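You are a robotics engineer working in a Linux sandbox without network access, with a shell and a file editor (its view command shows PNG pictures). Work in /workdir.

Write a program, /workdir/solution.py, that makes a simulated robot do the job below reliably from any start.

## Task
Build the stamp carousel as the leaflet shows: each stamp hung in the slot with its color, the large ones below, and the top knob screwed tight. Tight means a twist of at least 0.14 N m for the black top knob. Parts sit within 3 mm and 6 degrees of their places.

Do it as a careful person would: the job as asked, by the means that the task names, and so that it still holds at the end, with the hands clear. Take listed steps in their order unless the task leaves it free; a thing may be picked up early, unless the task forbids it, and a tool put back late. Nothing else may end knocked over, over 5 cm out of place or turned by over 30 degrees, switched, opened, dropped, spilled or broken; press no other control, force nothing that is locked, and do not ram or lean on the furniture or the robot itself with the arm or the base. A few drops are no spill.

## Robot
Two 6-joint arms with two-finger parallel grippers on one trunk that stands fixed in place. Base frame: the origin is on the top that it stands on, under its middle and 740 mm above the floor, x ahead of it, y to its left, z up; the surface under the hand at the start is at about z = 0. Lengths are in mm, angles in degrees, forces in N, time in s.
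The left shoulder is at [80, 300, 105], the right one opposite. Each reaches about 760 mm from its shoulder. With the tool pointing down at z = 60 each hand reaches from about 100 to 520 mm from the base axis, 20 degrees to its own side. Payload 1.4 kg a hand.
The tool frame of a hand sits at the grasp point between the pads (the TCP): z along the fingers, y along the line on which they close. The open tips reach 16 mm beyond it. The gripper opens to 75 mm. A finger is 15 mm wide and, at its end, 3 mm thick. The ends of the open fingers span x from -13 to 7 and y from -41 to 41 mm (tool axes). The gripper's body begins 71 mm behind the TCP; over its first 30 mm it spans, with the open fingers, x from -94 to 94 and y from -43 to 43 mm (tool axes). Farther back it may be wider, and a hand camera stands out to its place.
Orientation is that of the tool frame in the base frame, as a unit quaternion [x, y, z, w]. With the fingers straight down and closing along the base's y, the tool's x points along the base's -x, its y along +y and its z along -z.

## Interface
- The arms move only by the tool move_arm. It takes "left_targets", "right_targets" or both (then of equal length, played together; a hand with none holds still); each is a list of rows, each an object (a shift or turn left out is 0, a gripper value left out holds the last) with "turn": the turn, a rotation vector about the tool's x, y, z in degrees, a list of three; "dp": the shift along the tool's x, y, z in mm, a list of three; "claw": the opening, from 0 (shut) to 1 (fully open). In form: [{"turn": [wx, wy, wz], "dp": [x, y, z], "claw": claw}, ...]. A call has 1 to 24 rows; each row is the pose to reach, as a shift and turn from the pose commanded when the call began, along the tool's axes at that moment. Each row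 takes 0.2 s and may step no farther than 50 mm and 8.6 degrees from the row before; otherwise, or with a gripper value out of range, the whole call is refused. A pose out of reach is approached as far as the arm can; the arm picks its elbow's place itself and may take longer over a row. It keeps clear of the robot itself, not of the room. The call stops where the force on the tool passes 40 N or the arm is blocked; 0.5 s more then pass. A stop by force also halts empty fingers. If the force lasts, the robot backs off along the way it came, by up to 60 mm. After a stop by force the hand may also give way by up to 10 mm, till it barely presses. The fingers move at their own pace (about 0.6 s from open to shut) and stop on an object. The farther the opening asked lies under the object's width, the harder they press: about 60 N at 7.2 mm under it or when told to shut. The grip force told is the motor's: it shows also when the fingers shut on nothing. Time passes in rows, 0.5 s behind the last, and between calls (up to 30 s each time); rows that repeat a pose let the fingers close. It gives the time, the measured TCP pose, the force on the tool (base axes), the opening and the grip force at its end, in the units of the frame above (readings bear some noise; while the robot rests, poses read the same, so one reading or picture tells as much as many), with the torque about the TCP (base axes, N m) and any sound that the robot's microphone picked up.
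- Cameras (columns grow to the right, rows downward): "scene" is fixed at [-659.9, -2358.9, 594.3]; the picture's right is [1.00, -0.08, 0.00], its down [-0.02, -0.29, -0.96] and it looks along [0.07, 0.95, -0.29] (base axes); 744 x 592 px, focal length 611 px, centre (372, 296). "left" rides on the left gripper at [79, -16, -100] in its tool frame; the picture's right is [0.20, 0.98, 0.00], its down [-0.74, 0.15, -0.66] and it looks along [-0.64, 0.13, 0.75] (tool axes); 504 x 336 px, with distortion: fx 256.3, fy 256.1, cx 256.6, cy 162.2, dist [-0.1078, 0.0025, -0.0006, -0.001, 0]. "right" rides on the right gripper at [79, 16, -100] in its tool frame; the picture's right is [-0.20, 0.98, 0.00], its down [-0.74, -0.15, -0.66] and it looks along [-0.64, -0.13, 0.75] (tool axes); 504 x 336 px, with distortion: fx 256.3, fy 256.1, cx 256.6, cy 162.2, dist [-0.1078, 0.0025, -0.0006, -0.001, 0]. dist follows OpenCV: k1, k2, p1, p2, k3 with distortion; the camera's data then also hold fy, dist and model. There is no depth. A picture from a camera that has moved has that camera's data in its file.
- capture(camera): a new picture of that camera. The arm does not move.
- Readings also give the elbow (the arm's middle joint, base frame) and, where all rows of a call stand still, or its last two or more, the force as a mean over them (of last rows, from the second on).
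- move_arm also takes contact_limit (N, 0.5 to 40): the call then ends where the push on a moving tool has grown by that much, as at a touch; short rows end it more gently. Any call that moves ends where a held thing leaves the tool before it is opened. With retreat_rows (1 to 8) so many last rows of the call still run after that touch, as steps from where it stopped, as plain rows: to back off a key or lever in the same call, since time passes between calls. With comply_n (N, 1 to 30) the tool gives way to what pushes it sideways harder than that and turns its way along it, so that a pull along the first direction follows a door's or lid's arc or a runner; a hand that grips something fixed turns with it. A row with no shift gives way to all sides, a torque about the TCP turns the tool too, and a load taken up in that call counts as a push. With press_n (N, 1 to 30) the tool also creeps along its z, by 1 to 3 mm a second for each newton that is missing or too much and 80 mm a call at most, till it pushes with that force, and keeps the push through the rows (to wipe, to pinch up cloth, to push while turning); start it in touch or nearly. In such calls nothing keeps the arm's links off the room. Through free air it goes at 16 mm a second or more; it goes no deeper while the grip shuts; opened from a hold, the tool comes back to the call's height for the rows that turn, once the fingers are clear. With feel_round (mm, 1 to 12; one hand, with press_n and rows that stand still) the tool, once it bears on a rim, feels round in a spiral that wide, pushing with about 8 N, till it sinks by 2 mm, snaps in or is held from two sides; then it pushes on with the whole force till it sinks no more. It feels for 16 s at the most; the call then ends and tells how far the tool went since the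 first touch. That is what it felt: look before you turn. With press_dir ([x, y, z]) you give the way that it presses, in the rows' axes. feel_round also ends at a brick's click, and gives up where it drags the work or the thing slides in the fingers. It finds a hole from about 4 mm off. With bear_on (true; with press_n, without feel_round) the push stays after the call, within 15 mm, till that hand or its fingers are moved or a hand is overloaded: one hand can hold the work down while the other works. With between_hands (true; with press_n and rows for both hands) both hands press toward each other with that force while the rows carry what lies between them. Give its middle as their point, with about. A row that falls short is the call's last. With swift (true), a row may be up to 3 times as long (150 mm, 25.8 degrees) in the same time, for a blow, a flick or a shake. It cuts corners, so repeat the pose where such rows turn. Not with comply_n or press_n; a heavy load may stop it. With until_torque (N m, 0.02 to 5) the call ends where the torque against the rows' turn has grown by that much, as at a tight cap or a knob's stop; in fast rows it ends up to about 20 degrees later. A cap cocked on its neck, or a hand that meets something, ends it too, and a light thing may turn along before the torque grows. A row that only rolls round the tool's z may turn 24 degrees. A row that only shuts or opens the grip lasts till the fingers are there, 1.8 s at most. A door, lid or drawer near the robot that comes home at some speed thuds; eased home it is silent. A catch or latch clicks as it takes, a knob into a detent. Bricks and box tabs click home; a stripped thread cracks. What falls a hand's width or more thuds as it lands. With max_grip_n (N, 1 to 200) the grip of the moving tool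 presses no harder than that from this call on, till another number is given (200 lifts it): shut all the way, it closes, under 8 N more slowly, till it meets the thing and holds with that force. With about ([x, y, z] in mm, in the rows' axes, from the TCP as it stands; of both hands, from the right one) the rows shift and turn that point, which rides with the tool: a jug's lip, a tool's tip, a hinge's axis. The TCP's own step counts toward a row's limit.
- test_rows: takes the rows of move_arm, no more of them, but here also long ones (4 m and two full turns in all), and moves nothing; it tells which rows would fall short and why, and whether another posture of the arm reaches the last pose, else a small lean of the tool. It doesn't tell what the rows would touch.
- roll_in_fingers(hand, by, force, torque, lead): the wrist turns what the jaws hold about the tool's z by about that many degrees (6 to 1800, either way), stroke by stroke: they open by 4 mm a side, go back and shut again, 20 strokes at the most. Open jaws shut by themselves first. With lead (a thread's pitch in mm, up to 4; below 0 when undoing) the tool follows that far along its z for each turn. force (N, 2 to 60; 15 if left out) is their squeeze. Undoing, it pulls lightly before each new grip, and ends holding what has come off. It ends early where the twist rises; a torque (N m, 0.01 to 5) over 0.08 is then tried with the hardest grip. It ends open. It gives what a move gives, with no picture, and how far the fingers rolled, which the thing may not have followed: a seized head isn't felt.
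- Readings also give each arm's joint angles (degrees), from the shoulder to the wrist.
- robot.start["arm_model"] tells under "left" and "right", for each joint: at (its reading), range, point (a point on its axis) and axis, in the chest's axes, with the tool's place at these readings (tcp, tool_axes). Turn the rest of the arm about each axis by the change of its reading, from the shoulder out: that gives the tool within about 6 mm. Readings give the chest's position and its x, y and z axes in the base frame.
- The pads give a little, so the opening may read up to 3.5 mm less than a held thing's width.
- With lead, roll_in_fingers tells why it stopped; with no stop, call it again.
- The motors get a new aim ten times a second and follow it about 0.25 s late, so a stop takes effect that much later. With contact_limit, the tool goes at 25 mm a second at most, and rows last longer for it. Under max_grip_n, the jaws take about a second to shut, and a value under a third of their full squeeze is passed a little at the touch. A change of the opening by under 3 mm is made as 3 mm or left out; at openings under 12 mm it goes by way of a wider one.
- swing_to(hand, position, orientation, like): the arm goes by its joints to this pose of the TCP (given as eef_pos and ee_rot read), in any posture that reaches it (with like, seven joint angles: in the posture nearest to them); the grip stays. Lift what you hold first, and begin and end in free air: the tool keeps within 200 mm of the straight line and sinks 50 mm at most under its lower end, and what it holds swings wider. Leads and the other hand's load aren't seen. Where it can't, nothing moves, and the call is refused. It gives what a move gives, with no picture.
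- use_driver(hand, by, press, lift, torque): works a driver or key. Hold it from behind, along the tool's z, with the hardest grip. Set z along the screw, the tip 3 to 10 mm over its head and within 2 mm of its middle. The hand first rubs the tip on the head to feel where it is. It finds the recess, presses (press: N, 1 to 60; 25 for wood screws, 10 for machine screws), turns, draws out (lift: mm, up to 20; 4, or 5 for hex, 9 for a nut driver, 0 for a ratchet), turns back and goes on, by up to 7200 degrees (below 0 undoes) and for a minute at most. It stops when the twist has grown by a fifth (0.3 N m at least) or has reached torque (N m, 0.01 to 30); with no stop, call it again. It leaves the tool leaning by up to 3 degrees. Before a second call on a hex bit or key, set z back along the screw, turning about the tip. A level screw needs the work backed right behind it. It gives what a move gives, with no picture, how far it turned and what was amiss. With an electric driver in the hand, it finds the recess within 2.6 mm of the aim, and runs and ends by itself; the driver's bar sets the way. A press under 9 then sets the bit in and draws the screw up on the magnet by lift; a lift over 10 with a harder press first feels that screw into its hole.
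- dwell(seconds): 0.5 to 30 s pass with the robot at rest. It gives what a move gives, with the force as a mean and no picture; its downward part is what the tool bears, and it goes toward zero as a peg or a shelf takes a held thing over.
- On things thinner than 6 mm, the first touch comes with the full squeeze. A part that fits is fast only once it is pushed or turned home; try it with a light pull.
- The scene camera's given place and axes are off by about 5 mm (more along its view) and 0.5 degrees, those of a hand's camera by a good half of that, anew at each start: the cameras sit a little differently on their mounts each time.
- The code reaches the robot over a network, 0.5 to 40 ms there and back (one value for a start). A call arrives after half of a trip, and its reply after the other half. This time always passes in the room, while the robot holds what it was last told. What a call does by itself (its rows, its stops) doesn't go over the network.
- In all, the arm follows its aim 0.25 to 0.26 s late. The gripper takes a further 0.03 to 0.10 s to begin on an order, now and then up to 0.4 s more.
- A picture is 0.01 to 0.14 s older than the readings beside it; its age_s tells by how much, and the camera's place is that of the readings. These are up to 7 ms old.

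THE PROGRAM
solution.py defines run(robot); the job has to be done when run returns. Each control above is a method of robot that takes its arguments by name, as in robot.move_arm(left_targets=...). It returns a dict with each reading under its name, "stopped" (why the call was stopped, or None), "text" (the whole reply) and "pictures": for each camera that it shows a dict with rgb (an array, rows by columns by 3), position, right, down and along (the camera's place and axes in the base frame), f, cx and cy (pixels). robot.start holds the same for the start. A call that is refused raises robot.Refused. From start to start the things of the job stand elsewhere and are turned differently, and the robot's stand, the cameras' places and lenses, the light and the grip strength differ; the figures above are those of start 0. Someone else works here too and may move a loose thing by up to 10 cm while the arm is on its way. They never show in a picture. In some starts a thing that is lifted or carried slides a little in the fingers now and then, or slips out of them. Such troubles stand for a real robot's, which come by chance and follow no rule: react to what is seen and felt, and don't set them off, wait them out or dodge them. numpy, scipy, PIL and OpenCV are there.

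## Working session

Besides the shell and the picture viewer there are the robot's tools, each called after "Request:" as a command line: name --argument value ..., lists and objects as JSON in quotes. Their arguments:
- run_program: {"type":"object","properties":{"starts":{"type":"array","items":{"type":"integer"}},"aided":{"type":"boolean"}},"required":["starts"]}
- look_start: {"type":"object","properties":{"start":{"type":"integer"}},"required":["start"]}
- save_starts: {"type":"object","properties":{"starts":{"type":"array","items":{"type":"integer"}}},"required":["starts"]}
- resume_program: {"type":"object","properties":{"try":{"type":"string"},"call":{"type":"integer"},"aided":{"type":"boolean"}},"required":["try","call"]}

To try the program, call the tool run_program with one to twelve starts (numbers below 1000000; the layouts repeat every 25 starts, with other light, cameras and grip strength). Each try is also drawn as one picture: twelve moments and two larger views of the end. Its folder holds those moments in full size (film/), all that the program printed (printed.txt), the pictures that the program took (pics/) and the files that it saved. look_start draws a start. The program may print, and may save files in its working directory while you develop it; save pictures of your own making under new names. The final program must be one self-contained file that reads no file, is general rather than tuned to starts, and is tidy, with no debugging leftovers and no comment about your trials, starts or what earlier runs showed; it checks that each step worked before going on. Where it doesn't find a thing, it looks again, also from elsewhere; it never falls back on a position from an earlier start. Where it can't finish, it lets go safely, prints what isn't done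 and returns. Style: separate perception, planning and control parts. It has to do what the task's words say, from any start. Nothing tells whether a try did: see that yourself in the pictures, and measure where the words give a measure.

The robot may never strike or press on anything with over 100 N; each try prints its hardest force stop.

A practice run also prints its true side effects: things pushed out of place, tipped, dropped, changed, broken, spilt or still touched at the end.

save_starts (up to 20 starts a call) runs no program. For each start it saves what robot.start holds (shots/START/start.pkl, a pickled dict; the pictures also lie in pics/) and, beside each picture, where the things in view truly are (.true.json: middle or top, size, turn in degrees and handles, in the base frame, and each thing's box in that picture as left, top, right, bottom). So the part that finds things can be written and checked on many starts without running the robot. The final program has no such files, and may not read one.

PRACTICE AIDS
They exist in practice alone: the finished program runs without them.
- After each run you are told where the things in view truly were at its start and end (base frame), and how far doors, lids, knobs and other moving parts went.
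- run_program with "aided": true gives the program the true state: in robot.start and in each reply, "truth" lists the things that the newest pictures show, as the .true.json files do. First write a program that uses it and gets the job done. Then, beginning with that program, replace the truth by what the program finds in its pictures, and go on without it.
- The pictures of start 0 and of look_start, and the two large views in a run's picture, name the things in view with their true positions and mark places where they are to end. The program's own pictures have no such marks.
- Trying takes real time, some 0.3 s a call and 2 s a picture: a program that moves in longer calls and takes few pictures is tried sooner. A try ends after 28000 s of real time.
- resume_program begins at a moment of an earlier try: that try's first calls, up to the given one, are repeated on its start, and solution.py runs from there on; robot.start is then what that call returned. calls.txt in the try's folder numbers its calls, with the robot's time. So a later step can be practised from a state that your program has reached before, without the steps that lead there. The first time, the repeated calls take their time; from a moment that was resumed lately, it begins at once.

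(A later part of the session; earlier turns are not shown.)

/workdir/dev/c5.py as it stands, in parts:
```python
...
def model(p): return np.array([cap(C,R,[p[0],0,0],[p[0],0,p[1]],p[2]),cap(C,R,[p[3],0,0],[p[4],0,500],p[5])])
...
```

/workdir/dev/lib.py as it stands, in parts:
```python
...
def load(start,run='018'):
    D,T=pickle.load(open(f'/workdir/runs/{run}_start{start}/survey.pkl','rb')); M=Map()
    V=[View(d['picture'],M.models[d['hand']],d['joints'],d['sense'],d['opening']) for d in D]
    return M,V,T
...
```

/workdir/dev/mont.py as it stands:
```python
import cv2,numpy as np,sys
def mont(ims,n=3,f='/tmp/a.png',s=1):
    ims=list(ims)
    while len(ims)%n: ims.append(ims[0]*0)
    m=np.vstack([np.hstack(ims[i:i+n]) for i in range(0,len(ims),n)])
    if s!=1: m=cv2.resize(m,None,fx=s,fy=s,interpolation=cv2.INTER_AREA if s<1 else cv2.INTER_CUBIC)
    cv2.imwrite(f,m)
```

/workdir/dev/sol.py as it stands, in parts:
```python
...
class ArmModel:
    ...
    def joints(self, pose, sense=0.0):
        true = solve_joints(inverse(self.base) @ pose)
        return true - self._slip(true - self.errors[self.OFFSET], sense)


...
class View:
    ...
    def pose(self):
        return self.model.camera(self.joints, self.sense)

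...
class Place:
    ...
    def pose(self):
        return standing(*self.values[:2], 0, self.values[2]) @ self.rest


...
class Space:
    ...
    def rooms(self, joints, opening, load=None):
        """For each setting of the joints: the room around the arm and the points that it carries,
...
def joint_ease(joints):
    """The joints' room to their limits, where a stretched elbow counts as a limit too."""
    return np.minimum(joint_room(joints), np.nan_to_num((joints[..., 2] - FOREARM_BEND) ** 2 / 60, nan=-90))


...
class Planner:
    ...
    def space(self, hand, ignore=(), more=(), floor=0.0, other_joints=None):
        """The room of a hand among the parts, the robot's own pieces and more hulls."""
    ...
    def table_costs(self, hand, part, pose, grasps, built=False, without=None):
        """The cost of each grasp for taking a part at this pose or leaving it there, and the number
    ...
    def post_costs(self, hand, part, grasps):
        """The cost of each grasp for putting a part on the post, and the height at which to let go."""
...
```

```bash
cd /workdir && cat src/l_skills.py
```

```text
# ======================================================================================
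# Control: what the hands can do. Each skill checks its result and raises Trouble otherwise.
# ======================================================================================

class Hands:
    """Moving, looking, taking and leaving."""

    def __init__(self, robot):
        self.robot, self.scene = robot, Scene()
        self.arms = {hand: Arm(robot, hand, model) for hand, model in self.scene.map.models.items()}
        self.planner, self.active = Planner(self.scene, self.arms), None

    def look(self, arm, reply=None):
        picture = (reply or self.robot.capture(camera=arm.hand))["pictures"][arm.hand]
        return View(picture, arm.model, arm.joints, arm.sense, arm.opening)

    def drive(self, arm, joints, end):
        if arm is not self.active:
            self.active = arm
            arm.synchronize()
        route = self.planner.route(arm, joints) if joint_room(joints) > 0.5 else None
        if route is None:
            raise Trouble("no clear way")
        arm.follow(route, end=end)

    def park(self, arm):
        if abs(arm.joints - parked(arm.hand)).max() > 6:
            self.drive(arm, parked(arm.hand), "roughly")

    def travel(self, arm, tool, end="rest"):
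        """Brings the tool to a pose through free air, with the other arm out of the way."""
        self.park(self.arms[OTHER[arm.hand]])
        self.planner.last = (arm.hand, tool)
        self.drive(arm, arm.model.joints(tool), end)

    def look_from(self, hand, tool):
        arm = self.arms[hand]
        if arm.opening > 2 * SHUT:
            arm.grip(SHUT)
        self.travel(arm, tool, "roughly")
        return self.look(arm)

    def look_closely(self, point, facing=None):
        """A close picture of a point, each time from another side."""
        view = self.look_from(*self.planner.close_look(point, facing))
        self.planner.shun()
        return view

    def has_hold(self, arm, part):
        return -3.5 < arm.opening - GRIPS[part.kind].width < (5.5 if lean_of(part.pose) > 45 else 3.5)

    def close_on(self, arm, part, pose):
        """Grips the part that is at this pose."""
        grip = GRIPS[part.kind]
        arm.grip(0, grip.force)
        if not self.has_hold(arm, part):
            arm.grip(grip.narrow_opening)
            raise Trouble(f"the fingers missed the {part}")
        offset = inverse(arm.pose) @ pose
        part.place = Attached(arm, shifted(offset, apply(offset, [grip.height * UP])[0] * [0, -1, 0]))
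        part.fitted, arm.friction.payload = False, grip.weight

    def look_at_held(self, arm, part, shape=None):
        """A picture in which the part's seat in the fingers has been measured anew."""
        view = self.look(arm)
        if not self.has_hold(arm, part):
            raise Trouble(f"the {part} left the fingers")
        if not part.askew:
            self.scene.measure_held(view, part, shape)
        return view

    def release(self, arm, opening):
        self.scene.settle(self.scene.held_by(arm))
        arm.friction.payload = 0.0
        arm.grip(opening)

    def notice_loss(self, arm):
        """Tells whether the arm has just lost what it held."""
        part = self.scene.held_by(arm)
        if part and not self.has_hold(arm, part):
            self.release(arm, GRIPS[part.kind].narrow_opening)
            return True
        return False

    @contextmanager
    def way_out(self, arm, *poses):
        """Leaves a narrow place through these poses if something goes wrong in it."""
        try:
            yield
        except Trouble:
            if self.notice_loss(arm):
                poses = [shifted(arm.pose, max(poses[-1][2, 3] - arm.pose[2, 3], 15) * UP)]
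            arm.slide(*poses, end="roughly")
            raise

    def look_down_way(self, arm, tool, way):
        """Looks at the table under the tool's pose from as high on the way up as shows it."""
        slant, rise = WAYS[way][:2]
        poses = lifted(tool, slant, np.linspace(rise, min(rise, 27), 4))
        sights = apply(inverse(poses @ arm.model.mount), [tool[:3, 3] * [1, 1, 0]])[:, 0]
        arm.slide(poses[np.argmax(np.r_[-sights[:-1, 1] < 0.56 * sights[:-1, 2], True])], speed=20)
        return self.look(arm)

    def confirm(self, view, part):
        """The pose of a resting part in this picture; if it is not there, it is sought in it."""
        self.scene.review(view, skip=part)
        pose = part.pose if view.model.hides(view.joints, part.centre) else self.scene.measure(view, part)
        if pose is None:
            part.lost = not self.scene.refind([view], part, 125, 0.66)
            raise Trouble(f"the {part} is not where it was")
        return pose

    def confirm_from_elsewhere(self, part):
        """Checks on a part that the taking arm will hide from its own camera, if any hand can see it."""
        try:
            view = self.look_closely(part.centre)
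        except Trouble:
            return
        self.confirm(view, part)

    def take(self, step):
        arm, part = self.arms[step.hand], step.part
        slant, rise = WAYS[step.way][:2]
        if arm.model.hides(arm.model.joints(lifted(step.pose @ step.grasp, slant, np.array([20, rise]))), part.centre).any():
            self.confirm_from_elsewhere(part)
        arm.grip(GRIPS[part.kind].opening)
        self.travel(arm, lifted(step.pose @ step.grasp, slant, rise), "roughly")
        pose = self.confirm(self.look_down_way(arm, step.pose @ step.grasp, step.way), part)
        if gap(pose, step.pose)[1] > 25:
            raise Trouble(f"the {part} faces another way")
        tool = pose @ step.grasp
        self.planner.last = (arm.hand, tool)
        part.taken.append((arm.hand, step.grasp))
        with self.way_out(arm, lifted(tool, slant, rise)):
            arm.assure(lifted(tool, slant, rise * DOWN_AND_UP))
            arm.slide(lifted(tool, slant, min(rise, 20)), tool)
            if gap(arm.pose, tool)[0] > 2:
                arm.slide(tool)
            if gap(arm.pose, tool)[0] > (8 if part.lying else 4.5):
                raise Trouble(f"the fingers did not get round the {part}")
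            self.close_on(arm, part, pose)
            arm.slide(lifted(tool, slant, rise), speed=16, end="roughly")
        self.look_at_held(arm, part)

    def leave(self, step):
        arm, part = self.arms[step.hand], step.part
        slant, rise = WAYS[step.way][:2]
        self.travel(arm, lifted(step.pose @ step.grasp, slant, rise), "roughly")
        self.scene.review(self.look_at_held(arm, part))
        if self.scene.is_taken(step.pose[:3, 3], room=part.shape.radius + 4):
            raise Trouble("the place is not free")
        tool = min((step.pose @ turn @ inverse(part.place.offset) for turn in standing(0, 0, 0, [0, 180])),
                   key=lambda tool: gap(tool, arm.pose)[1])
        self.planner.last = (arm.hand, tool)
        with self.way_out(arm, lifted(tool, slant, rise)):
            arm.assure(lifted(tool, slant, rise * DOWN_AND_UP))
            arm.slide(lifted(tool, slant, rise), lifted(tool, slant, 8), speed=16, end="roughly")
            arm.slide(shifted(tool, -2 * UP), speed=4, end="touch")
            if part.pose[2, 3] > step.pose[2, 3] + 3:
                raise Trouble(f"the {part} did not come down to the table")
            self.release(arm, GRIPS[part.kind].opening)
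            self.confirm(self.look_down_way(arm, tool, step.way), part)
        arm.slide(lifted(tool, slant, rise), speed=20, end="roughly")

    def push(self, step):
        """Sets the fingertips down behind a toppled part and pushes it on, each time in another way.
        The part then has to be sought."""
        arm, part = self.arms[step.hand], step.part
        start, end = part.pose @ step.grasp, step.pose @ step.grasp
        way = [shifted(end, hover_over(part)), shifted(start, hover_over(part)), start, end]
        arm.grip(PUSH_OPENING)
        self.travel(arm, way[0])
        self.planner.last = (arm.hand, start)
        arm.assure(np.concatenate([between(a, b, np.linspace(0, 1, 6)) for a, b in zip(way, way[1:])]))
        with self.way_out(arm, way[0]):
            arm.slide(way[1], start)
            part.place, part.lost = Place(between(part.pose, step.pose, [0.7])[0], part.place.rest), True
            arm.push_through(arm.joints_along(between(start, end, np.linspace(0, 1, 20)[1:])), contact_limit=18)
        self.planner.shun()
        arm.slide(between(start, end, [0.9])[0], way[0], end="roughly")


class Fitter(Hands):
    """Putting parts on the post, hanging stamps and screwing the knob."""

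    def __init__(self, robot):
        super().__init__(robot)
        self.post_shifts = {hand: np.zeros(2) for hand in SIDES}

    def feel_for_post(self, arm, part, tool_at):
        """Stirs the part lightly on the post's tip, each time where the post is likeliest, until it slips on."""
        spots = self.scene.pose[:2, 3] + self.post_shifts[arm.hand] + table_grid((-9, 9.1), (-9, 9.1), 0.5)[..., :2]
        odds = (1 + np.sum((spots - spots.mean((0, 1))) ** 2, -1) / 5) ** -1.5
        spiral = (direction(np.arange(0, 721, 45)) * np.linspace(0, 4, 17)[:, None] + 2.5 * arm.behind)[:, :2]
        for attempt in range(24):
            spot = spots[least(-cv2.GaussianBlur(odds, (0, 0), 2))]
            arm.slide(tool_at(spot, POST_TOP + 8), tool_at(spot, POST_TOP + 3), speed=5)
            tried = part.pose[:2, 3]
            arm.slide(tool_at(spot, POST_TOP), *(tool_at(spot + shift, POST_TOP - 6) for shift in spiral),
                      tool_at(spot + spiral[0], POST_TOP - 9), speed=2.5, end="push")
            caught = part.pose[2, 3] < POST_TOP - 1.2 and self.is_caught(arm, part)
            if caught and (part.kind != "knob" or self.takes_thread(arm, part)):
                self.post_shifts[arm.hand] = part.pose[:2, 3] - self.scene.pose[:2, 3]
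                return
            odds *= 1 - 0.65 * np.exp(-np.sum((spots - tried) ** 2, -1) / 5)
            arm.slide(tool_at(spot, POST_TOP + 8), speed=5, end="touch")
            self.look_at_held(arm, part)
        raise Trouble(f"the {part} did not go on the post")

    def is_caught(self, arm, part):
        """Whether the post keeps the part from being moved sideways."""
        middle, reached = arm.pose, []
        for shift in (6, -6):
            arm.slide(middle @ standing(0, shift), speed=4, end="push")
            reached.append(part.pose[:3, 3])
        arm.slide(shifted(middle, np.mean(reached, 0) - (middle @ part.place.offset)[:3, 3]), speed=4, end="touch")
        return np.linalg.norm(reached[0] - reached[1]) < 6

    def takes_thread(self, arm, knob):
        """Gives the knob a first turn; tells whether the thread then holds it against a light pull."""
        self.screw(arm, knob, knob.pose, -55, 5)
        start = arm.pose
        arm.slide(shifted(start, 7 * UP), speed=3, end="push")
        arm.relax()
        return arm.pose[2, 3] - start[2, 3] < 3.5

    def lower(self, arm, part, lowest):
        """Leads a part down the post. Lest it jam, the hand keeps a little behind, and more so after a jam."""
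        goal, jams = shifted(arm.pose, arm.behind), 0
        while jams < 3:
            height = part.pose[2, 3]
            drop = min(height - lowest + 1, 12 + POST_TOP - height, 45)
            goal[2, 3] = arm.pose[2, 3] - drop
            arm.slide(goal, speed=7, end="touch")
            miss = arm.pose[:3, 3] - goal[:3, 3]
            if miss[2] > 7:
                jams += 1
                goal = shifted(goal, arm.behind * (-3 if jams == 2 else 1) + (miss[2] + 4) * UP)
                arm.slide(goal, speed=5, end="touch")
            elif height - drop < lowest:
                return
            else:
                goal = shifted(goal, miss / 2)

    def thread(self, step):
        arm, part, yaw, lowest = self.arms[step.hand], step.part, yaw_of(step.pose), step.pose[2, 3]

        def tool_at(spot, height):
            return standing(*spot, height, yaw) @ inverse(part.place.offset)

        self.travel(arm, tool_at(self.scene.pose[:2, 3], POST_HOVER))
        self.look_at_held(arm, part)
        above = arm.pose
        with self.way_out(arm, above):
            self.feel_for_post(arm, part, tool_at)
            if part.kind == "knob":
                above = shifted(arm.pose, 25 * UP)
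            else:
                self.lower(arm, part, lowest)
                self.look_at_held(arm, part)
                if part.pose[2, 3] > min(lowest + 15, POST_TOP - 8):
                    raise Trouble(f"the {part} sticks on the post")
            self.release(arm, GRIPS[part.kind].opening)
            if part.kind not in WHEELS:
                part.fitted = self.scene.measure_threaded(self.look(arm), part)
        arm.slide(above, speed=20, end="roughly")

    def inspect(self, part):
        """Looks whether a part that was let go on the post sits at its place."""
        for attempt in range(3):
            view = self.look_closely(part.centre)
            self.scene.review(view)
            part.fitted = (self.scene.measure_wheel if part.kind in WHEELS else self.scene.measure_threaded)(view, part)
            if part.fitted:
                return
        part.lost = True
        raise Trouble(f"the {part} is not on the post")

    def slot_tool(self, stamp, out, up):
        """The tool's pose at which the held stamp is that far out of its slot and above its seat."""
        return self.scene.seat_of(stamp, out, up) @ inverse(stamp.place.offset)

    def look_at_slot(self, arm, stamp, out, up):
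        """The twist from its seat to the stamp that is held about there, as a new picture shows them."""
        wheel = self.scene.wheel_for(stamp)
        view = self.look_at_held(arm, stamp, hung_shape(wheel.kind, out, up))
        if not self.scene.measure_wheel(view, wheel) and out > 0:
            raise Trouble("the wheel is not to be seen")
        return self.scene.miss_of(stamp)

    def hang(self, step):
        arm = self.arms[step.hand]
        self.travel(arm, self.slot_tool(step.part, *SLOT_HOVER), "roughly")
        self.insert(arm, step.part)

    def insert(self, arm, stamp):
        """Lines a held stamp up at the mouth of its slot, where all of it can be seen, and hangs it."""
        play = neck_play(self.scene.wheel_for(stamp).kind)
        with self.way_out(arm, self.slot_tool(stamp, *SLOT_HOVER)):
            for attempt in range(4):
                arm.slide(self.slot_tool(stamp, SLOT_MOUTH, play))
                miss = self.look_at_slot(arm, stamp, SLOT_MOUTH, play)
                if stamp.reversed:
                    stamp.note_label(0)
                    raise Trouble(f"the label of the {stamp} faces inward")
                if abs(miss[0]) > 25 or abs(miss[5]) > 30:
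                    raise Trouble(f"the slot of the {stamp} is elsewhere")
                if abs(miss[0]) < 4 and abs(miss[5]) < 8:
                    break
        with self.way_out(arm, self.slot_tool(stamp, SLOT_MOUTH, play), self.slot_tool(stamp, *SLOT_HOVER)):
            arm.slide(*(self.slot_tool(stamp, *where) for where in ((SLOT_MOUTH - 8, play), (5, play), SLOT_END)),
                      speed=5, end="touch")
        self.seat(arm, stamp)

    def seat(self, arm, stamp):
        """Sets down a stamp that is held over the end of its slot, and looks how it hangs."""
        play = neck_play(self.scene.wheel_for(stamp).kind)
        with self.way_out(arm, *(self.slot_tool(stamp, *where) for where in ((5, play), (SLOT_MOUTH, play), SLOT_HOVER))):
            miss = self.look_at_slot(arm, stamp, *SLOT_END)
            if abs(miss[0]) > 5 or abs(miss[1]) > 9:
                raise Trouble(f"the {stamp} is not in its slot")
            arm.slide(self.slot_tool(stamp, SLOT_END[0], 3), self.slot_tool(stamp, SLOT_END[0], 0), speed=3, end="touch")
        self.release(arm, GRIPS[stamp.kind].narrow_opening)
        arm.slide(shifted(arm.pose, 28 * UP), end="roughly")
        try:
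            view = self.look_from(*self.planner.side_look(stamp))
        except Trouble:
            view = self.look(arm)
        self.check_hung(view, stamp)

    def check_hung(self, view, stamp):
        """Tells whether the picture shows a stamp in its slot, and notes if it hangs well there."""
        seen = self.scene.measure_wheel(view, self.scene.wheel_for(stamp)) and self.scene.measure_hung(view, stamp)
        miss = self.scene.miss_of(stamp)
        straight = max(-miss[1] / 1.9, abs(miss[5]) / 3.6) < 1 + 0.15 * stamp.reseated
        stamp.fitted = seen and straight and not stamp.reversed
        return seen

    def turn(self, step):
        """Takes hold of a hanging stamp, leads the wheel round by it, and hangs it anew."""
        arm, stamp, wheel = self.arms[step.hand], step.part, self.scene.wheel_for(step.part)

        def grasp():
            return frame(self.scene.seat_of(stamp)[:3, :3], stamp.pose[:3, 3]) @ step.grasp

        arm.grip(GRIPS[stamp.kind].narrow_opening)
        self.travel(arm, shifted(grasp(), 28 * UP))
        if not self.check_hung(self.look(arm), stamp):
            stamp.lost = not any(self.check_hung(self.look_closely(stamp.centre), stamp) for attempt in range(2))
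            raise Trouble(f"the {stamp} was not to be seen in its slot")
        if stamp.fitted and not step.angle:
            return
        stamp.reseated += not step.angle
        with self.way_out(arm, shifted(grasp(), 28 * UP)):
            arm.slide(shifted(grasp(), 20 * UP), grasp())
            self.close_on(arm, stamp, stamp.pose)
        post, angles = self.scene.pose, np.linspace(0, step.angle, int(abs(step.angle) / 5) + 1)
        turns = post @ standing(0, 0, 0, angles) @ inverse(post)
        arc = turns @ self.slot_tool(stamp, *SLOT_LEAD) if step.angle else ()
        try:
            arm.slide(*arc, turns[-1] @ self.slot_tool(stamp, *SLOT_END), speed=12, end="touch")
        finally:
            turned_by = heading(stamp.centre - post[:3, 3]) - self.planner.slot_heading(stamp)
            wheel.place.offset = standing(0, 0, 0, turned_by) @ wheel.place.offset
            free = self.planner.has_passage(arm.hand, wheel, self.planner.slot_heading(stamp))
            (self.insert if free else self.seat)(arm, stamp)

    def screw(self, arm, knob, pose, angle, pace):
        """Turns the knob held at this pose, pace degrees a row; tells the angle made and if it resisted."""
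        start, before = inverse(knob.place.offset), yaw_of(knob.pose)
        angles = np.linspace(0, angle, int(abs(angle) / pace) + 2)[1:]
        poses = standing(*pose[:2, 3], pose[2, 3] - 1 + PITCH * angles / 360, before + angles) @ start
        try:
            arm.push_through(arm.joints_along(poses), until_torque=0.17)
            resisted = False
        except Stopped:
            resisted = True
        return wrap(yaw_of(knob.pose) - before), resisted

    def twist_harder(self, arm, knob, idle):
        """Leans on the knob in small steps; tells the torque beyond that of turning it freely."""
        start, torque = knob.pose, 0.0
        for angle in np.arange(1.5, 16, 1.5):
            arm.push_through(arm.joints_along((start @ standing(0, 0, 0, -angle) @ inverse(knob.place.offset))[None]))
            torque = max(torque, arm.torque - idle)
            if torque > 0.25:
                break
        return torque

    def tighten(self, knob):
        """Screws the knob down stroke by stroke until it resists with more than the torque asked for."""
        step, grip = self.planner.stroke(knob), GRIPS["knob"]
        if step.cost == np.inf:
            raise Trouble("no hand can turn the knob")
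        arm, idle = self.arms[step.hand], []
        arm.grip(grip.narrow_opening)
        self.travel(arm, shifted(standing(*knob.pose[:3, 3]) @ step.grasp, 28 * UP), "roughly")
        arm.slide(standing(*knob.pose[:3, 3]) @ step.grasp)
        while not knob.tight and len(idle) < 70:
            with self.way_out(arm, shifted(arm.pose, 28 * UP)):
                if not self.scene.measure_threaded(self.look(arm), knob):
                    knob.fitted = False
                    raise Trouble("the knob is not to be seen")
                pose = standing(*knob.pose[:3, 3])
                arm.slide(pose @ step.grasp)
                self.close_on(arm, knob, pose)
                try:
                    pace = 7 if pose[2, 3] > SEATS["knob"] + 3 else 3
                    angle, resisted = self.screw(arm, knob, pose, step.angle, pace)
                    if resisted and self.has_hold(arm, knob):
                        torque = self.twist_harder(arm, knob, np.median(idle or [0.14]))
                        knob.tight = torque > 0.19 and pose[2, 3] < SEATS["knob"] + 3
                    idle.append(arm.torque if not resisted else np.median(idle or [0.14]))
                    arm.relax()
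                finally:
                    self.release(arm, grip.narrow_opening)
                    knob.fitted = True
            if not knob.tight:
                arm.slide(*pose @ standing(0, 0, 0, np.linspace(angle, 0, 12)) @ step.grasp, speed=38)
        arm.slide(shifted(arm.pose, 28 * UP), end="roughly")
```

```bash
cd /workdir && ls runs/078_start832 runs/078_start832/st && cat runs/078_start832/printed.txt && tail -40 runs/078_start832/trace.txt | cut -c1-220; cat dev/rl1.py; cat dev/lib.py; cat dev/tail.py
```

```text
runs/078_start832:
assure.pkl
calls.txt
film
film.png
pics
printed.txt
rec.pkl
solution.py
st
trace.txt
views.pkl

runs/078_start832/st:
100.pkl
109.pkl
119.pkl
128.pkl
132.pkl
139.pkl
65.pkl
75.pkl
91.pkl
Trying again: the large wheel is not where it was.
Trying again: no hand can do the next step.
Trying again: no hand can do the next step.
Stopping: the large wheel could not be fitted.
Not done: large wheel not fitted, small wheel not fitted, knob not fitted, small blue stamp not fitted, collar not fitted, small green stamp not fitted, large purple stamp not fitted, large pink stamp not fitted, large orange stamp not fitted, small red stamp not fitted, small black stamp not fitted, small orange stamp not fitted, large green stamp not fitted, short sleeve not fitted, large yellow stamp not fitted, small yellow stamp not fitted, large teal stamp not fitted, large blue stamp not fitted, large red stamp not fitted, knob not tight.
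VERDICT !long wooden sleeve [ -31.  -473.     0.5] !large stamp wheel [  0.   0. -83.] !short wooden sleeve [  64.  -233.  -112.5] !small stamp wheel [ -96. -694. -158.] ?brass collar ?black top knob !small blue stamp -146/322.9/bl4 !small green stamp 117/76.7/gr4 !large purple stamp 171/352.1/pu3 !large pink stamp -146/260.3/pi4 !large orange stamp 102/393.6/or4 !small red stamp -31/234.5/re2 !small black stamp 3/72.6/bl5 !small orange stamp 146/66.3/or1 !large green stamp 34/270.0/gr3 !large yellow stamp -42/266.8/ye3 ?small yellow stamp !large teal stamp -44/178.4/te3 !large blue stamp 77/483.8/bl4 !large red stamp -13/176.0/re4
calls 141 pics 39 clock 296 real 266 cpu 42
[65 p21 132s] SURVEY large wheel[392. 869.]-1/0.0 small wheel[317. 278.]-28/0.0 foot[322. 443.]-1/0.0 knob[432. 561.]-2/0.0 small blue stamp[ 98. 559.]87/8.6 collar[ 65. 426.]-1/0.0 long sleeve[500. 425.]3/0.0 small gree
[65 p21 132s]   refind foot (40, 0.8) True [-0.1 -0.1] 0 label 0.0 lean 0 None
[65 p21 132s] TAKE left long sleeve cost 1.1 tilt 60 way 0 ang 0.0 [500.1 425.1   0. ]
[69 p22 158s]   seen sup 0.95 n 79 x1 [ 0.2 -0.  -0.7  0.   0.  -0. ] label 0.0
[73 p22 165s]   width 21.4
[75 p23 167s]   held True sup 0.95 n 105 x1 [-0.1  2.3  0.3  1.  -0.4  1.1] label 0.0 
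[75 p23 167s] POST left long sleeve cost 0.4 tilt 59 way 0 ang 0.0 [ 0.  0. 18.]
[77 p24 171s]   held True sup 1.00 n 105 x1 [-0.  -0.1 -0.  -0.2  0.1  0.8] label 0.0 
[79 p24 179s]   tapped in [ -1.5  -0.6 201.2]
[82 p24 184s]   caught True [ -0.6   0.2 200.8]
[87 p24 201s]   lowered [-0.2  1.3 18.4] 18.0
[88 p25 201s]   held True sup 0.95 n 106 x1 [ 0.5  0.6  0.   1.  -0.6  0.7] label 0.0 
[88 p25 201s]   release at [ 0.5  1.6 18.4]
[90 p26 202s]   threaded True sup 0.97 n 160 x1 [ 0.6  0.9 17.8]
[91 p26 206s] TAKE left small wheel cost 4.5 tilt 0 way 0 ang 0.0 [316.6 277.9   0. ]
[95 p27 216s]   seen sup 0.98 n 245 x1 [-0.1  1.4 -1.3  0.   0.  -0.2] label 0.0
[98 p27 221s]   width 22.7
[100 p28 223s]   held True sup 0.99 n 185 x1 [-0.4  0.9  0.3  0.   0.2  0.1] label 0.0 
[100 p28 223s] TABLE left small wheel cost 4.5 tilt 0 way 0 ang 0.0 [260.  222.5   0. ]
[102 p29 227s]   held True sup 0.97 n 185 x1 [ 0.  0. -0. -0.  0.  0.] label 0.0 
[105 p29 231s]   release at [ -61.2 -219.5   -0.8]
[108 p30 236s]   seen sup 1.00 n 246 x1 [-0.2 -0.2 -1.6  0.   0.   2.3] label 0.0
[109 p30 237s] TAKE left large teal stamp cost 4.5 tilt 25 way 0 ang 0.0 [352.1 542.9   0. ]
[114 p31 249s]   seen sup 0.84 n 178 x10 [-1.3 -1.2  0.4  0.   0.   1.6] label 12.2
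[117 p31 254s]   width 21.8
[119 p32 256s]   held True sup 0.86 n 176 x1 [ 0.1  0.   0.2  0.7 -0.3 -1.6] label 12.2 yawerr 1 lean 1/1
[119 p32 256s] TABLE left large teal stamp cost 4.5 tilt 25 way 0 ang 0.0 [200.  717.8   0. ]
[121 p33 262s]   held True sup 0.85 n 174 x1 [-0.1  0.2  0.   0.3  0.1 -0.3] label 12.2 yawerr 1 lean 0/0
[124 p33 267s]   release at [-120.6  274.     0.5]
[127 p34 270s]   seen sup 0.84 n 177 x10 [-0.   0.8 -0.6  0.   0.   0.2] label 12.2
[128 p34 272s] TAKE left large wheel cost 4.3 tilt 46 way 1 ang 0.0 [391.3 868.4   0. ]
[132 p35 278s]   seen sup 0.24 n 265 x1 False label 0.0
[132 p35 278s]   refind large wheel (125, 0.66) False [0. 0.] 0 label 0.0 lean 0 0
[132 p35 278s]   TROUBLE the large wheel is not where it was
[132 p35 278s] SEARCH large wheel
[139 p38 291s]   refind large wheel (220, 0.7) True [-40.7  47.5] 0 label 0.0 lean 0 0
[139 p38 291s]   None cost inf  
[139 p38 291s]   TROUBLE no hand can do the next step
[139 p38 291s]   None cost inf  
[139 p38 291s]   TROUBLE no hand can do the next step
from lib import *
class _Rec: pass
for path in sys.argv[1:]:
    run,n=path.split('/'); job=pickle.load(open(f'/workdir/runs/{run}/st/{n}.pkl','rb')); P=job.planner; sc=job.scene
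    hold=P.holds([])[0]; st=hold.part; wheel=sc.wheel_for(st); a=P.slot_heading(st); b=yaw_of(wheel.pose)+P.notch(wheel,st)*TURN_STEP
    print(path,st,hold.hand,'heading',a,wrap(b),'passage',P.has_passage(hold.hand,wheel,a),P.has_passage(hold.hand,wheel,b))
    for ang in (a,b): print('  held',P.slot_costs(hold.hand,wheel,ang,hold.grasps)[0].min(),'usual',P.slot_costs(hold.hand,wheel,ang,GRIPS[st.kind].grasps).min())
    print('  ',P.hang([st]).action)
import glob,pickle,os,sys
import numpy as np
np.set_printoptions(precision=2,suppress=True,linewidth=170)
for _f in sorted(glob.glob('/workdir/src/[a-y]_*.py')): exec(compile(open(_f).read(),_f,'exec'))
from mont import mont
def draw(view,items,box=None,s=4,flip=True):
    im=np.clip((view.rgb[...,::-1]/255)**.8*255,0,255).astype(np.uint8)
    if box is None: x0,y0,w,h=0,0,504,336
    else: x0,y0,w,h=[int(b) for b in box]
    im=cv2.warpAffine(im,np.array([[s,0,-x0*s],[0,s,-y0*s]],float),(int(w*s),int(h*s)),flags=cv2.INTER_CUBIC)
    for shape,pose,col in items:
        for p in outline(view,shape,pose).pixels:
            cv2.circle(im,tuple(np.rint((p-[x0,y0])*s*16).astype(int)),16 if s>2 else 6,col,-1,cv2.LINE_AA,4)
    return cv2.rotate(im,cv2.ROTATE_180) if flip else im
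def around(view,shape,pose,size=330,pad=10):
    p=np.concatenate([view.project(apply(pose,s.points)) for s in shape.solids+shape.marks]); c=(p.min(0)+p.max(0))/2; w=int((p.max(0)-p.min(0)).max()+2*pad)
    return cv2.resize(draw(view,[(shape,pose,(255,255,0))],(c[0]-w/2,c[1]-w/2,w,w),size/w),(size,size))
def load(start,run='018'):
    D,T=pickle.load(open(f'/workdir/runs/{run}_start{start}/survey.pkl','rb')); M=Map()
    V=[View(d['picture'],M.models[d['hand']],d['joints'],d['sense'],d['opening']) for d in D]
    return M,V,T
def sheet(ims,cols,name='/tmp/a.png'):
    ims=list(ims)
    while len(ims)%cols: ims.append(np.zeros_like(ims[0]))
    cv2.imwrite(name,np.vstack([np.hstack(ims[i:i+cols]) for i in range(0,len(ims),cols)]))
class _Rec: pass
sys.modules['sol']=sys.modules[__name__]
def picture(run,index):
    import json
    fs=[f for f in sorted(glob.glob(run+'/pics/*.png'),key=lambda f:int(f.split('/')[-1].split('_')[0])) if not f.split('/')[-1].startswith('000')]
    L=open(run+'/trace.txt').read().splitlines(); last=int(L[-1].split()[1][1:]); index+=max(0,len([f for f in fs if 'scene' not in f])-last) if 'p0' in L[0] and not L[0].startswith('[0 ') else 0
    f=fs[index-1]; d=json.load(open(f[:-3]+'json')); d['rgb']=cv2.imread(f)[...,::-1]; return d
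def records(pattern,names=None):
    for run in sorted(glob.glob(f'/workdir/runs/{pattern}')):
        if not os.path.exists(run+'/rec.pkl'): continue
        f=open(run+'/rec.pkl','rb')
        while True:
            try: name,index,hand,joints,sense,opening,S,k,flag,truth=pickle.load(f)
            except EOFError: break
            if names and name not in names: continue
            for q in S.parts: q.shape=SHAPES[q.kind]
            yield dict(run=run,name=name,index=index,S=S,part=S.parts[k],flag=flag,truth=truth,view=lambda a=(run,index),b=(S.map.models[hand],joints,sense,opening):View(picture(*a),*b))
def true_of(T,p):
    n={'large wheel':'large stamp wheel','small wheel':'small stamp wheel'}.get(p.kind,str(p))
    return T.get(n) or next((t for k,t in T.items() if all(w in k for w in str(p).split())),None)
def views_of(run, models):
    f = open(run + '/views.pkl', 'rb'); out = []
    while True:
        try: index, hand, joints, sense, opening, truth = pickle.load(f)
        except EOFError: return out
        if index: pic = picture(run, index)
        else:
            import json; pic = json.load(open(f'{run}/pics/000_{hand}.json')); pic['rgb'] = cv2.imread(f'{run}/pics/000_{hand}.png')[..., ::-1]
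        v = View(pic, models[hand], joints, sense, opening); v.truth, v.index = truth, index; out.append(v)


# ---- development tail ----
import pickle as _pk, time as _tm, os as _os, sys as _sys
np.set_printoptions(precision=1, suppress=True, linewidth=170)
class _Rec:
    def __init__(s, robot): s._r = robot; s.start = robot.start; s.Refused = robot.Refused; s.n = 0; s.pics = 0; s.clock = 0; s.truth = {}; s.pairs = {}
    def __getattr__(s, n):
        if n.startswith('__'): raise AttributeError(n)
        def f(**k):
            r = getattr(s._r, n)(**k); s.n += 1; s.pics += n == 'capture'; s.clock = r.get('clock', s.clock)
            now = {t['name']: t for t in r.get('truth') or []}; s.truth.update(now)
            for name, t in now.items():
                w = now.get(name.split()[0] + ' stamp wheel')
                if w and name.endswith('stamp'): s.pairs[name] = (t, w)
            if VERBOSE and n == 'move_arm': _log('       reply', {x: r[x] for x in r if x.endswith('force') and x.split('_')[0] + '_targets' in k or ' ' in x and 'joint' not in x and 'chest' not in x})
            for x in r:
                if 'leant' in x: _log('   LEANT', x); print('LEANT', s.n, x)
            for x in r:
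                if 'out of reach' in x and n == 'move_arm': _log('   SHORT', x[:60], r[x][:200]); _pk.dump((s.n, k, s.before, {y: r[y] for y in r if y != 'pictures'}, s.cmd), open('short.pkl', 'ab'))
            if n != 'test_rows': s.before = {y: r[y] for y in r if 'joint' in y}
            if r.get('stopped'): _log('   STOP', r['stopped'][:150])
            snd = {x: r[x] for x in r if 'sound' in x or 'heard' in x}
            if snd: _log('   SOUND', snd)
            return r
        return f
    def __getstate__(s): return {}
_R = None; _F = open('trace.txt', 'w')
def _log(*a): print(f'[{_R.n} p{_R.pics} {_R.clock:.0f}s]', *a, file=_F, flush=True)
def _wrap(cls, name, pre=None, post=None):
    f = getattr(cls, name)
    def g(s, *a, **k):
        if pre: pre(s, *a, **k)
        r = f(s, *a, **k)
        if post: post(r, s, *a, **k)
        return r
    setattr(cls, name, g)
def _tilt(g): return np.arctan2(-g[2, 0], -g[2, 2]) / RAD
def _state(job):
    lenses, job.lenses = job.lenses, {h: copy.copy(v) for h, v in job.lenses.items()}
    for v in job.lenses.values(): v.rgb = v.light = None
    _os.makedirs('st', exist_ok=True); _pk.dump(job, open(f'st/{_R.n}.pkl', 'wb')); job.lenses = lenses
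_wrap(Job, 'advance', lambda s, *a: _state(s)); _wrap(Job, 'tighten', lambda s, *a: _state(s))
_wrap(Job, 'perform', lambda s, st: _log(st.action.upper(), st.hand, st.part, f'cost {st.cost:.1f}', '' if st.grasp is None else f'tilt {_tilt(st.grasp):.0f} way {st.way} ang {st.angle}', '' if st.pose is None else st.pose[:3, 3]))
_wrap(Job, 'look_round', None, lambda r, s, v: _log('round', len(v), s.planner.hands, [(str(p), p.pose[:2, 3]) for p in s.scene.parts]))
_wrap(Planner, 'side_look', None, lambda r, s, p: _log('  side look', r[0], f'tilt {_tilt(r[1]):.0f} aside {wrap(heading(-r[1][:3, 2]) - s.slot_heading(p)):.0f}'))
_wrap(Job, 'look_closely', lambda s, p, f=None: _log('  close look', p))
_wrap(Job, 'survey', None, lambda r, s, v: _log('SURVEY', *[f'{p}{p.pose[:2, 3].round()}{yaw_of(p.pose):.0f}/{p.label:.1f}' for p in s.scene.parts], s.scene.missing()))
for _n in ('read_label', 'search', 'inspect'): _wrap(Job, _n, lambda s, p, _n=_n: _log(_n.upper(), p))
_wrap(Job, 'close_on', None, lambda r, s, a, p, pose: _log('  width', a.opening))
_wrap(Job, 'look_at_slot', None, lambda r, s, a, p, *o: _log('  slot', r))
_wrap(Job, 'is_caught', lambda s, a, p: _log('  tapped in', p.pose[:3, 3] - s.scene.pose[:3, 3]), lambda r, s, a, p: _log('  caught', r, p.pose[:3, 3] - s.scene.pose[:3, 3]))
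_wrap(Job, 'takes_thread', None, lambda r, s, a, p: _log('  thread holds', r, p.pose[:3, 3] - s.scene.pose[:3, 3]))
_wrap(Job, 'lower', None, lambda r, s, a, p, l: _log('  lowered', p.pose[:3, 3] - s.scene.pose[:3, 3], l))
_wrap(Job, 'screw', None, lambda r, s, a, k, *x: _log('  screw', r, k.pose[:3, 3] - s.scene.pose[:3, 3], a.torque))
_wrap(Job, 'twist_harder', None, lambda r, s, a, k, idle: _log('  twist', r, idle))
_wrap(Job, 'release', lambda s, a, o: _log('  release at', s.scene.held_by(a).pose[:3, 3] - s.scene.pose[:3, 3]))
_wrap(Planner, 'shun', lambda s: _sys.exc_info()[1] and _log('  TROUBLE', _sys.exc_info()[1]))
_fits = []
_fs = fit_shape
def fit_shape(*a, **k):
    r = _fs(*a, **k); _fits.append(r); del _fits[:-20]; return r
def _best(): return f'sup {max((f.support for f in _fits), default=0):.2f} n {_fits[-1].samples if _fits else 0} x{len(_fits)}'
def _held(s, v, p, *a): _fits.clear(); s._o = p.place.offset
_wrap(Scene, 'measure_held', _held, lambda r, s, v, p, *a: _log('  held', r, _best(), to_twist(inverse(s._o) @ p.place.offset), f'label {p.label:.1f}', _err(p)))
_wrap(Scene, 'measure', lambda *a: _fits.clear(), lambda r, s, v, p: _log('  seen', _best(), r is not None and to_twist(inverse(p.pose) @ r), f'label {p.label:.1f}'))
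_wrap(Scene, 'measure_wheel', _held, lambda r, s, v, p: _log('  wheel', r, _best(), p.place.offset[:3, 3], f'yaw {yaw_of(p.pose):.1f} lean {lean_of(p.pose):.1f}'))
_wrap(Scene, 'measure_hung', lambda *a: _fits.clear(), lambda r, s, v, p: _log('  hung', r, p.color, _best(), s.miss_of(p), _hungerr(s, p)))
_wrap(Scene, 'measure_threaded', lambda *a: _fits.clear(), lambda r, s, v, p: _log('  threaded', r, _best(), (p.pose - s.pose)[:3, 3]))
_wrap(Scene, 'refind', lambda s, v, p, *a: setattr(s, '_p', p.pose), lambda r, s, v, p, *a: _log('  refind', p, a, r, (p.pose - s._p)[:2, 3], f'{wrap(yaw_of(p.pose) - yaw_of(s._p)):.0f} label {p.label:.1f} lean {lean_of(p.pose):.0f}', (_true(p) or {}).get('tilt')))
_wrap(Scene, 'discover', None, lambda r, s, v, kinds, st, least: len(kinds) > 1 and _log('  discover', len(v), least, s.missing(), [x[:2].round() for x in r[:3]]))
def _true(p):
    n = {'large wheel': 'large stamp wheel', 'small wheel': 'small stamp wheel'}.get(p.kind, str(p))
    return _R.truth.get(n) or next((t for k, t in _R.truth.items() if all(w in k for w in str(p).split())), None)
def _slid(r, a, *poses, speed=10, end='rest'):
    if VERBOSE:
        job = _JOB[0]; p = job.scene.held_by(a)
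        _log('     slide', end, 'miss', (a.pose - poses[-1])[:3, 3], 'part', p and (p.pose - job.scene.pose)[:3, 3], 'strain', a.strain)
_wrap(Arm, 'slide', None, _slid)
_JOB = []
_wrap(Arm, '_rows', lambda a, c: setattr(_R, 'cmd', (a.hand, a.command.copy(), np.array(c))))
def _assured(a, poses):
    try: _as(a, poses); ok = True
    except Trouble as e:
        ok = False; raise
    finally: _pk.dump((ok, _R.cmd), open('assure.pkl', 'ab'))
_as = Arm.assure; Arm.assure = _assured
_wrap(Job, "build", lambda s: _JOB.append(s))
def _halt(s, *a):
    if UNTIL and _R.n > UNTIL: raise SystemExit
_wrap(Job, 'advance', _halt)
VERBOSE = _os.path.exists('/workdir/dev/VERBOSE'); UNTIL = int(open('/workdir/dev/UNTIL').read()) if _os.path.exists('/workdir/dev/UNTIL') else 0
def _err(p):
    t = _true(p)
    return f"yawerr {wrap(yaw_of(p.pose) - t['yaw']):.0f} lean {lean_of(p.pose):.0f}/{t['tilt']}" if t and p.kind in STAMPS else ''
def _hungerr(s, p):
    t, w = _true(p), _true(s.wheel_for(p))
    if not (t and w): return ''
    d = np.subtract(t['centre'], w['centre']); n = WHEELS[s.wheel_for(p).kind]
    return f"TRUE yaw {wrap(t['yaw'] - 90 - w['yaw'], 360 / n[1]):.0f} out {np.hypot(*d[:2]) - n[0] + SEAT_INSET:.1f}"
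_REC = []
_DROPS = open('/workdir/dev/DROP').read().split(',') if _os.path.exists('/workdir/dev/DROP') else []
def _drop(r, s, st):
    k = next((d for d in _DROPS if d.strip() in str(st.part)), None)
    if k and lean_of(st.pose) < 45:
        _DROPS.remove(k); a = s.arms[st.hand]; rng = np.random.default_rng(_R.n)
        try: a.slide(a.pose @ frame(rot(0, rng.uniform(-20, 20)) @ rot(1, rng.choice([-15, 20]))))
        except Trouble: pass
        _log('DROP', st.part); s.release(a, 50); raise Trouble('dropped')
_wrap(Job, 'take', None, _drop)
def _verdict(job):
    T = dict(_R.truth); T.update({t['name']: t for t in _R.capture(camera='scene').get('truth') or []}); out = []
    if not T: return
    base = T['large stamp wheel']['centre']
    for n, z in (('long wooden sleeve', 50.5), ('large stamp wheel', 98), ('short wooden sleeve', 135.5), ('small stamp wheel', 173), ('brass collar', 192), ('black top knob', 211.5)):
        if n not in T: out.append('?' + n); continue
        d = np.subtract(T[n]['centre'], [*base[:2], z])
        if np.linalg.norm(d) > 2.5: out.append(f'!{n} {d}')
    for p in job.scene.parts:
        if p.kind in STAMPS:
            if str(p) not in _R.pairs: out.append('?' + str(p)); continue
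            t, tw = _R.pairs[str(p)]; n = WHEELS[job.scene.wheel_for(p).kind]
            d = np.subtract(t['centre'], tw['centre']); a = heading(d) - tw['yaw']; a -= wrap(a, 360 / n[1])
            y = wrap(t['yaw'] - 90 - tw['yaw'] - a); o = np.hypot(*d[:2]) - n[0] + SEAT_INSET
            out.append(('!' + str(p) + ' ' if abs(y) > 6 or abs(o) > 3 else '') + f"{y:.0f}/{o:.1f}/{p.color[:2]}{a % 360 * n[1] / 360:.0f}")
    print('VERDICT', ' '.join(out))
_wrap(Job, 'finish', None, lambda r, s: _verdict(s))
def _look(r, s, arm, reply=None): r.index = _R.pics if reply is None else 0; r.opening = arm.opening; r.truth = dict(_R.truth); _pk.dump((r.index, arm.hand, r.joints, r.sense, r.opening, r.truth), open('views.pkl', 'ab'))
_wrap(Hands, 'look', None, _look)
def _record(name):
    def pre(s, v, p, *a):
        kept, s.map.sightings = s.map.sightings, []
        shapes = [q.shape for q in s.parts]
        for q in s.parts: q.shape = None
        with open('rec.pkl', 'ab') as f: _pk.dump((name, v.index, v.model.hand, v.joints, v.sense, v.opening, s, s.parts.index(p), bool(a and a[0]), v.truth), f)
        s.map.sightings = kept
        for q, sh in zip(s.parts, shapes): q.shape = sh
    _wrap(Scene, name, pre)
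for _n in ('measure_held', 'measure_wheel', 'measure_hung', 'measure', 'measure_threaded'): _record(_n)
_run = run
def run(robot):
    global _R
    _R = _Rec(robot); t0 = _tm.time()
    try:
        if RESUME:
            global UNTIL
            path = next(p for p in RESUME.split(',') if p.split('/')[0].split('_')[1] == _os.getcwd().split('_')[-1]).replace('/', '/st/')
            job = _pk.load(open(f'/workdir/runs/{path}.pkl', 'rb')); job.robot = _R; _R.n = int(_os.path.basename(path))
            if UNTIL: UNTIL += _R.n
            for a in job.arms.values(): a.robot = _R
            for p in job.scene.parts: p.__dict__.setdefault('taken', [])
            job.__dict__.setdefault('active', None); job.__dict__.setdefault('focus', None); job.planner.__dict__.setdefault('wanted', None); _JOB.append(job)
            Job.begin = lambda s: None
            if not job.scene.one('large wheel').resting: Job.make_room = lambda s: None
            try: job.build()
            except (Unfinished, Trouble) as reason: print(f"Stopping: {reason}.")
            job.finish()
        else: _run(_R)
    except SystemExit: pass
    except Exception:
        import traceback; open('crash.txt', 'w').write(traceback.format_exc()); print('CRASH', *traceback.format_exc().splitlines()[-4:])
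    finally: print(f'calls {_R.n} pics {_R.pics} clock {_R.clock:.0f} real {_tm.time() - t0:.0f} cpu {_tm.process_time():.0f}')
_wrap(Job, 'look_along_rim', lambda s, k: _log('AUDIT', k), lambda r, s, k: _log('AUDITED', [str(p) for p in s.scene.all_of(k) if not p.fitted]))
_wrap(Job, 'push', lambda s, st: _log('  push from', st.part.pose[:3, 3], 'lean', lean_of(st.part.pose), 'by', (st.pose - st.part.pose)[:2, 3], 'axis', st.part.pose[:2, 2], 'tool z', (st.part.pose @ st.grasp)[:3, 2]))
if _os.path.exists('/workdir/dev/EXP'): exec(open('/workdir/dev/EXP').read())
```

```bash
cd /workdir/dev && cat > far1.py <<'E'
from lib import *
job=pickle.load(open('/workdir/runs/078_start832/st/139.pkl','rb')); P=job.planner; sc=job.scene
w=sc.one('large wheel'); print(w.pose[:3,3], sc.pose[:3,3], P.bench, np.linalg.norm(w.pose[:3,3]-job.arms['left'].model.base[:3,3]))
G=GRIPS['large wheel'].grasps
tools=w.pose@G
m=job.arms['left'].model
j=m.joints(tools)
print('ease',joint_ease(j).max(0))
sp=P.space('left',[w])
free,h=sp.rooms(j.reshape(-1,6),GRIPS['large wheel'].opening)
free=free.reshape(j.shape[:2]); h=h.reshape(j.shape[:2])
print('free',free.max(0),'h',h.max(0))
c,ways=P.table_costs('left',w,w.pose,G); print(c.min(0))
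print('grasp z', G[0,:,2,3])
print('post',P.post_costs('left',w,G)[0].min(0))
for p in sc.parts: print(p,p.pose[:3,3])
E
python3 far1.py
```

```text
[350.82 916.1    0.  ] [322.32 442.82   0.  ] Bench(sides=(np.float64(-457.1804225380835), np.float64(1077.8195774619164)), front=np.float64(532.3163445546818), leaflets_end=np.float64(707.8195774619164), other_work=np.float64(64.81957746191648)) 682.3054402374379
ease [-27.32 -56.11 -90.   -90.   -90.   -90.   -90.   -90.   -90.     7.38  31.99]
free [-99. -99. -99. -99. -99. -99. -99. -99. -99.  30.  30.] h [-99.   -99.   -99.   -99.   -99.   -99.   -99.   -99.   -99.    -1.51 -21.84]
[inf inf inf inf inf inf inf inf inf inf inf]
grasp z [26.95 28.06 28.76 29.   28.85 28.34 27.87 27.36 26.86 26.31 25.5 ]
post [0.7  2.53  inf  inf  inf 4.72 4.63 3.47 3.01 1.71 0.  ]
large wheel [350.82 916.1    0.  ]
small wheel [260.21 222.88   0.  ]
foot [322.32 442.82   0.  ]
knob [431.81 561.2    0.  ]
small blue stamp [ 97.82 559.25   0.  ]
collar [ 64.44 425.63   0.  ]
long sleeve [322.96 443.67  17.82]
small green stamp [178.23 320.57   0.  ]
large purple stamp [ 53.79 617.29   0.  ]
large pink stamp [271.78 594.99   0.  ]
large orange stamp [202.42 476.41   0.  ]
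small red stamp [497.5  381.23   0.  ]
small black stamp [142.49 180.29   0.  ]
small orange stamp [349.22 143.72   0.  ]
large green stamp [ 57.63 745.27   0.  ]
short sleeve [416.05 683.94   0.  ]
large yellow stamp [204.19 612.35   0.  ]
small yellow stamp [481.22 496.04   0.  ]
large teal stamp [202.17 716.95   0.  ]
large blue stamp [144.39 402.58   0.  ]
large red stamp [350.59 670.03   0.  ]
```

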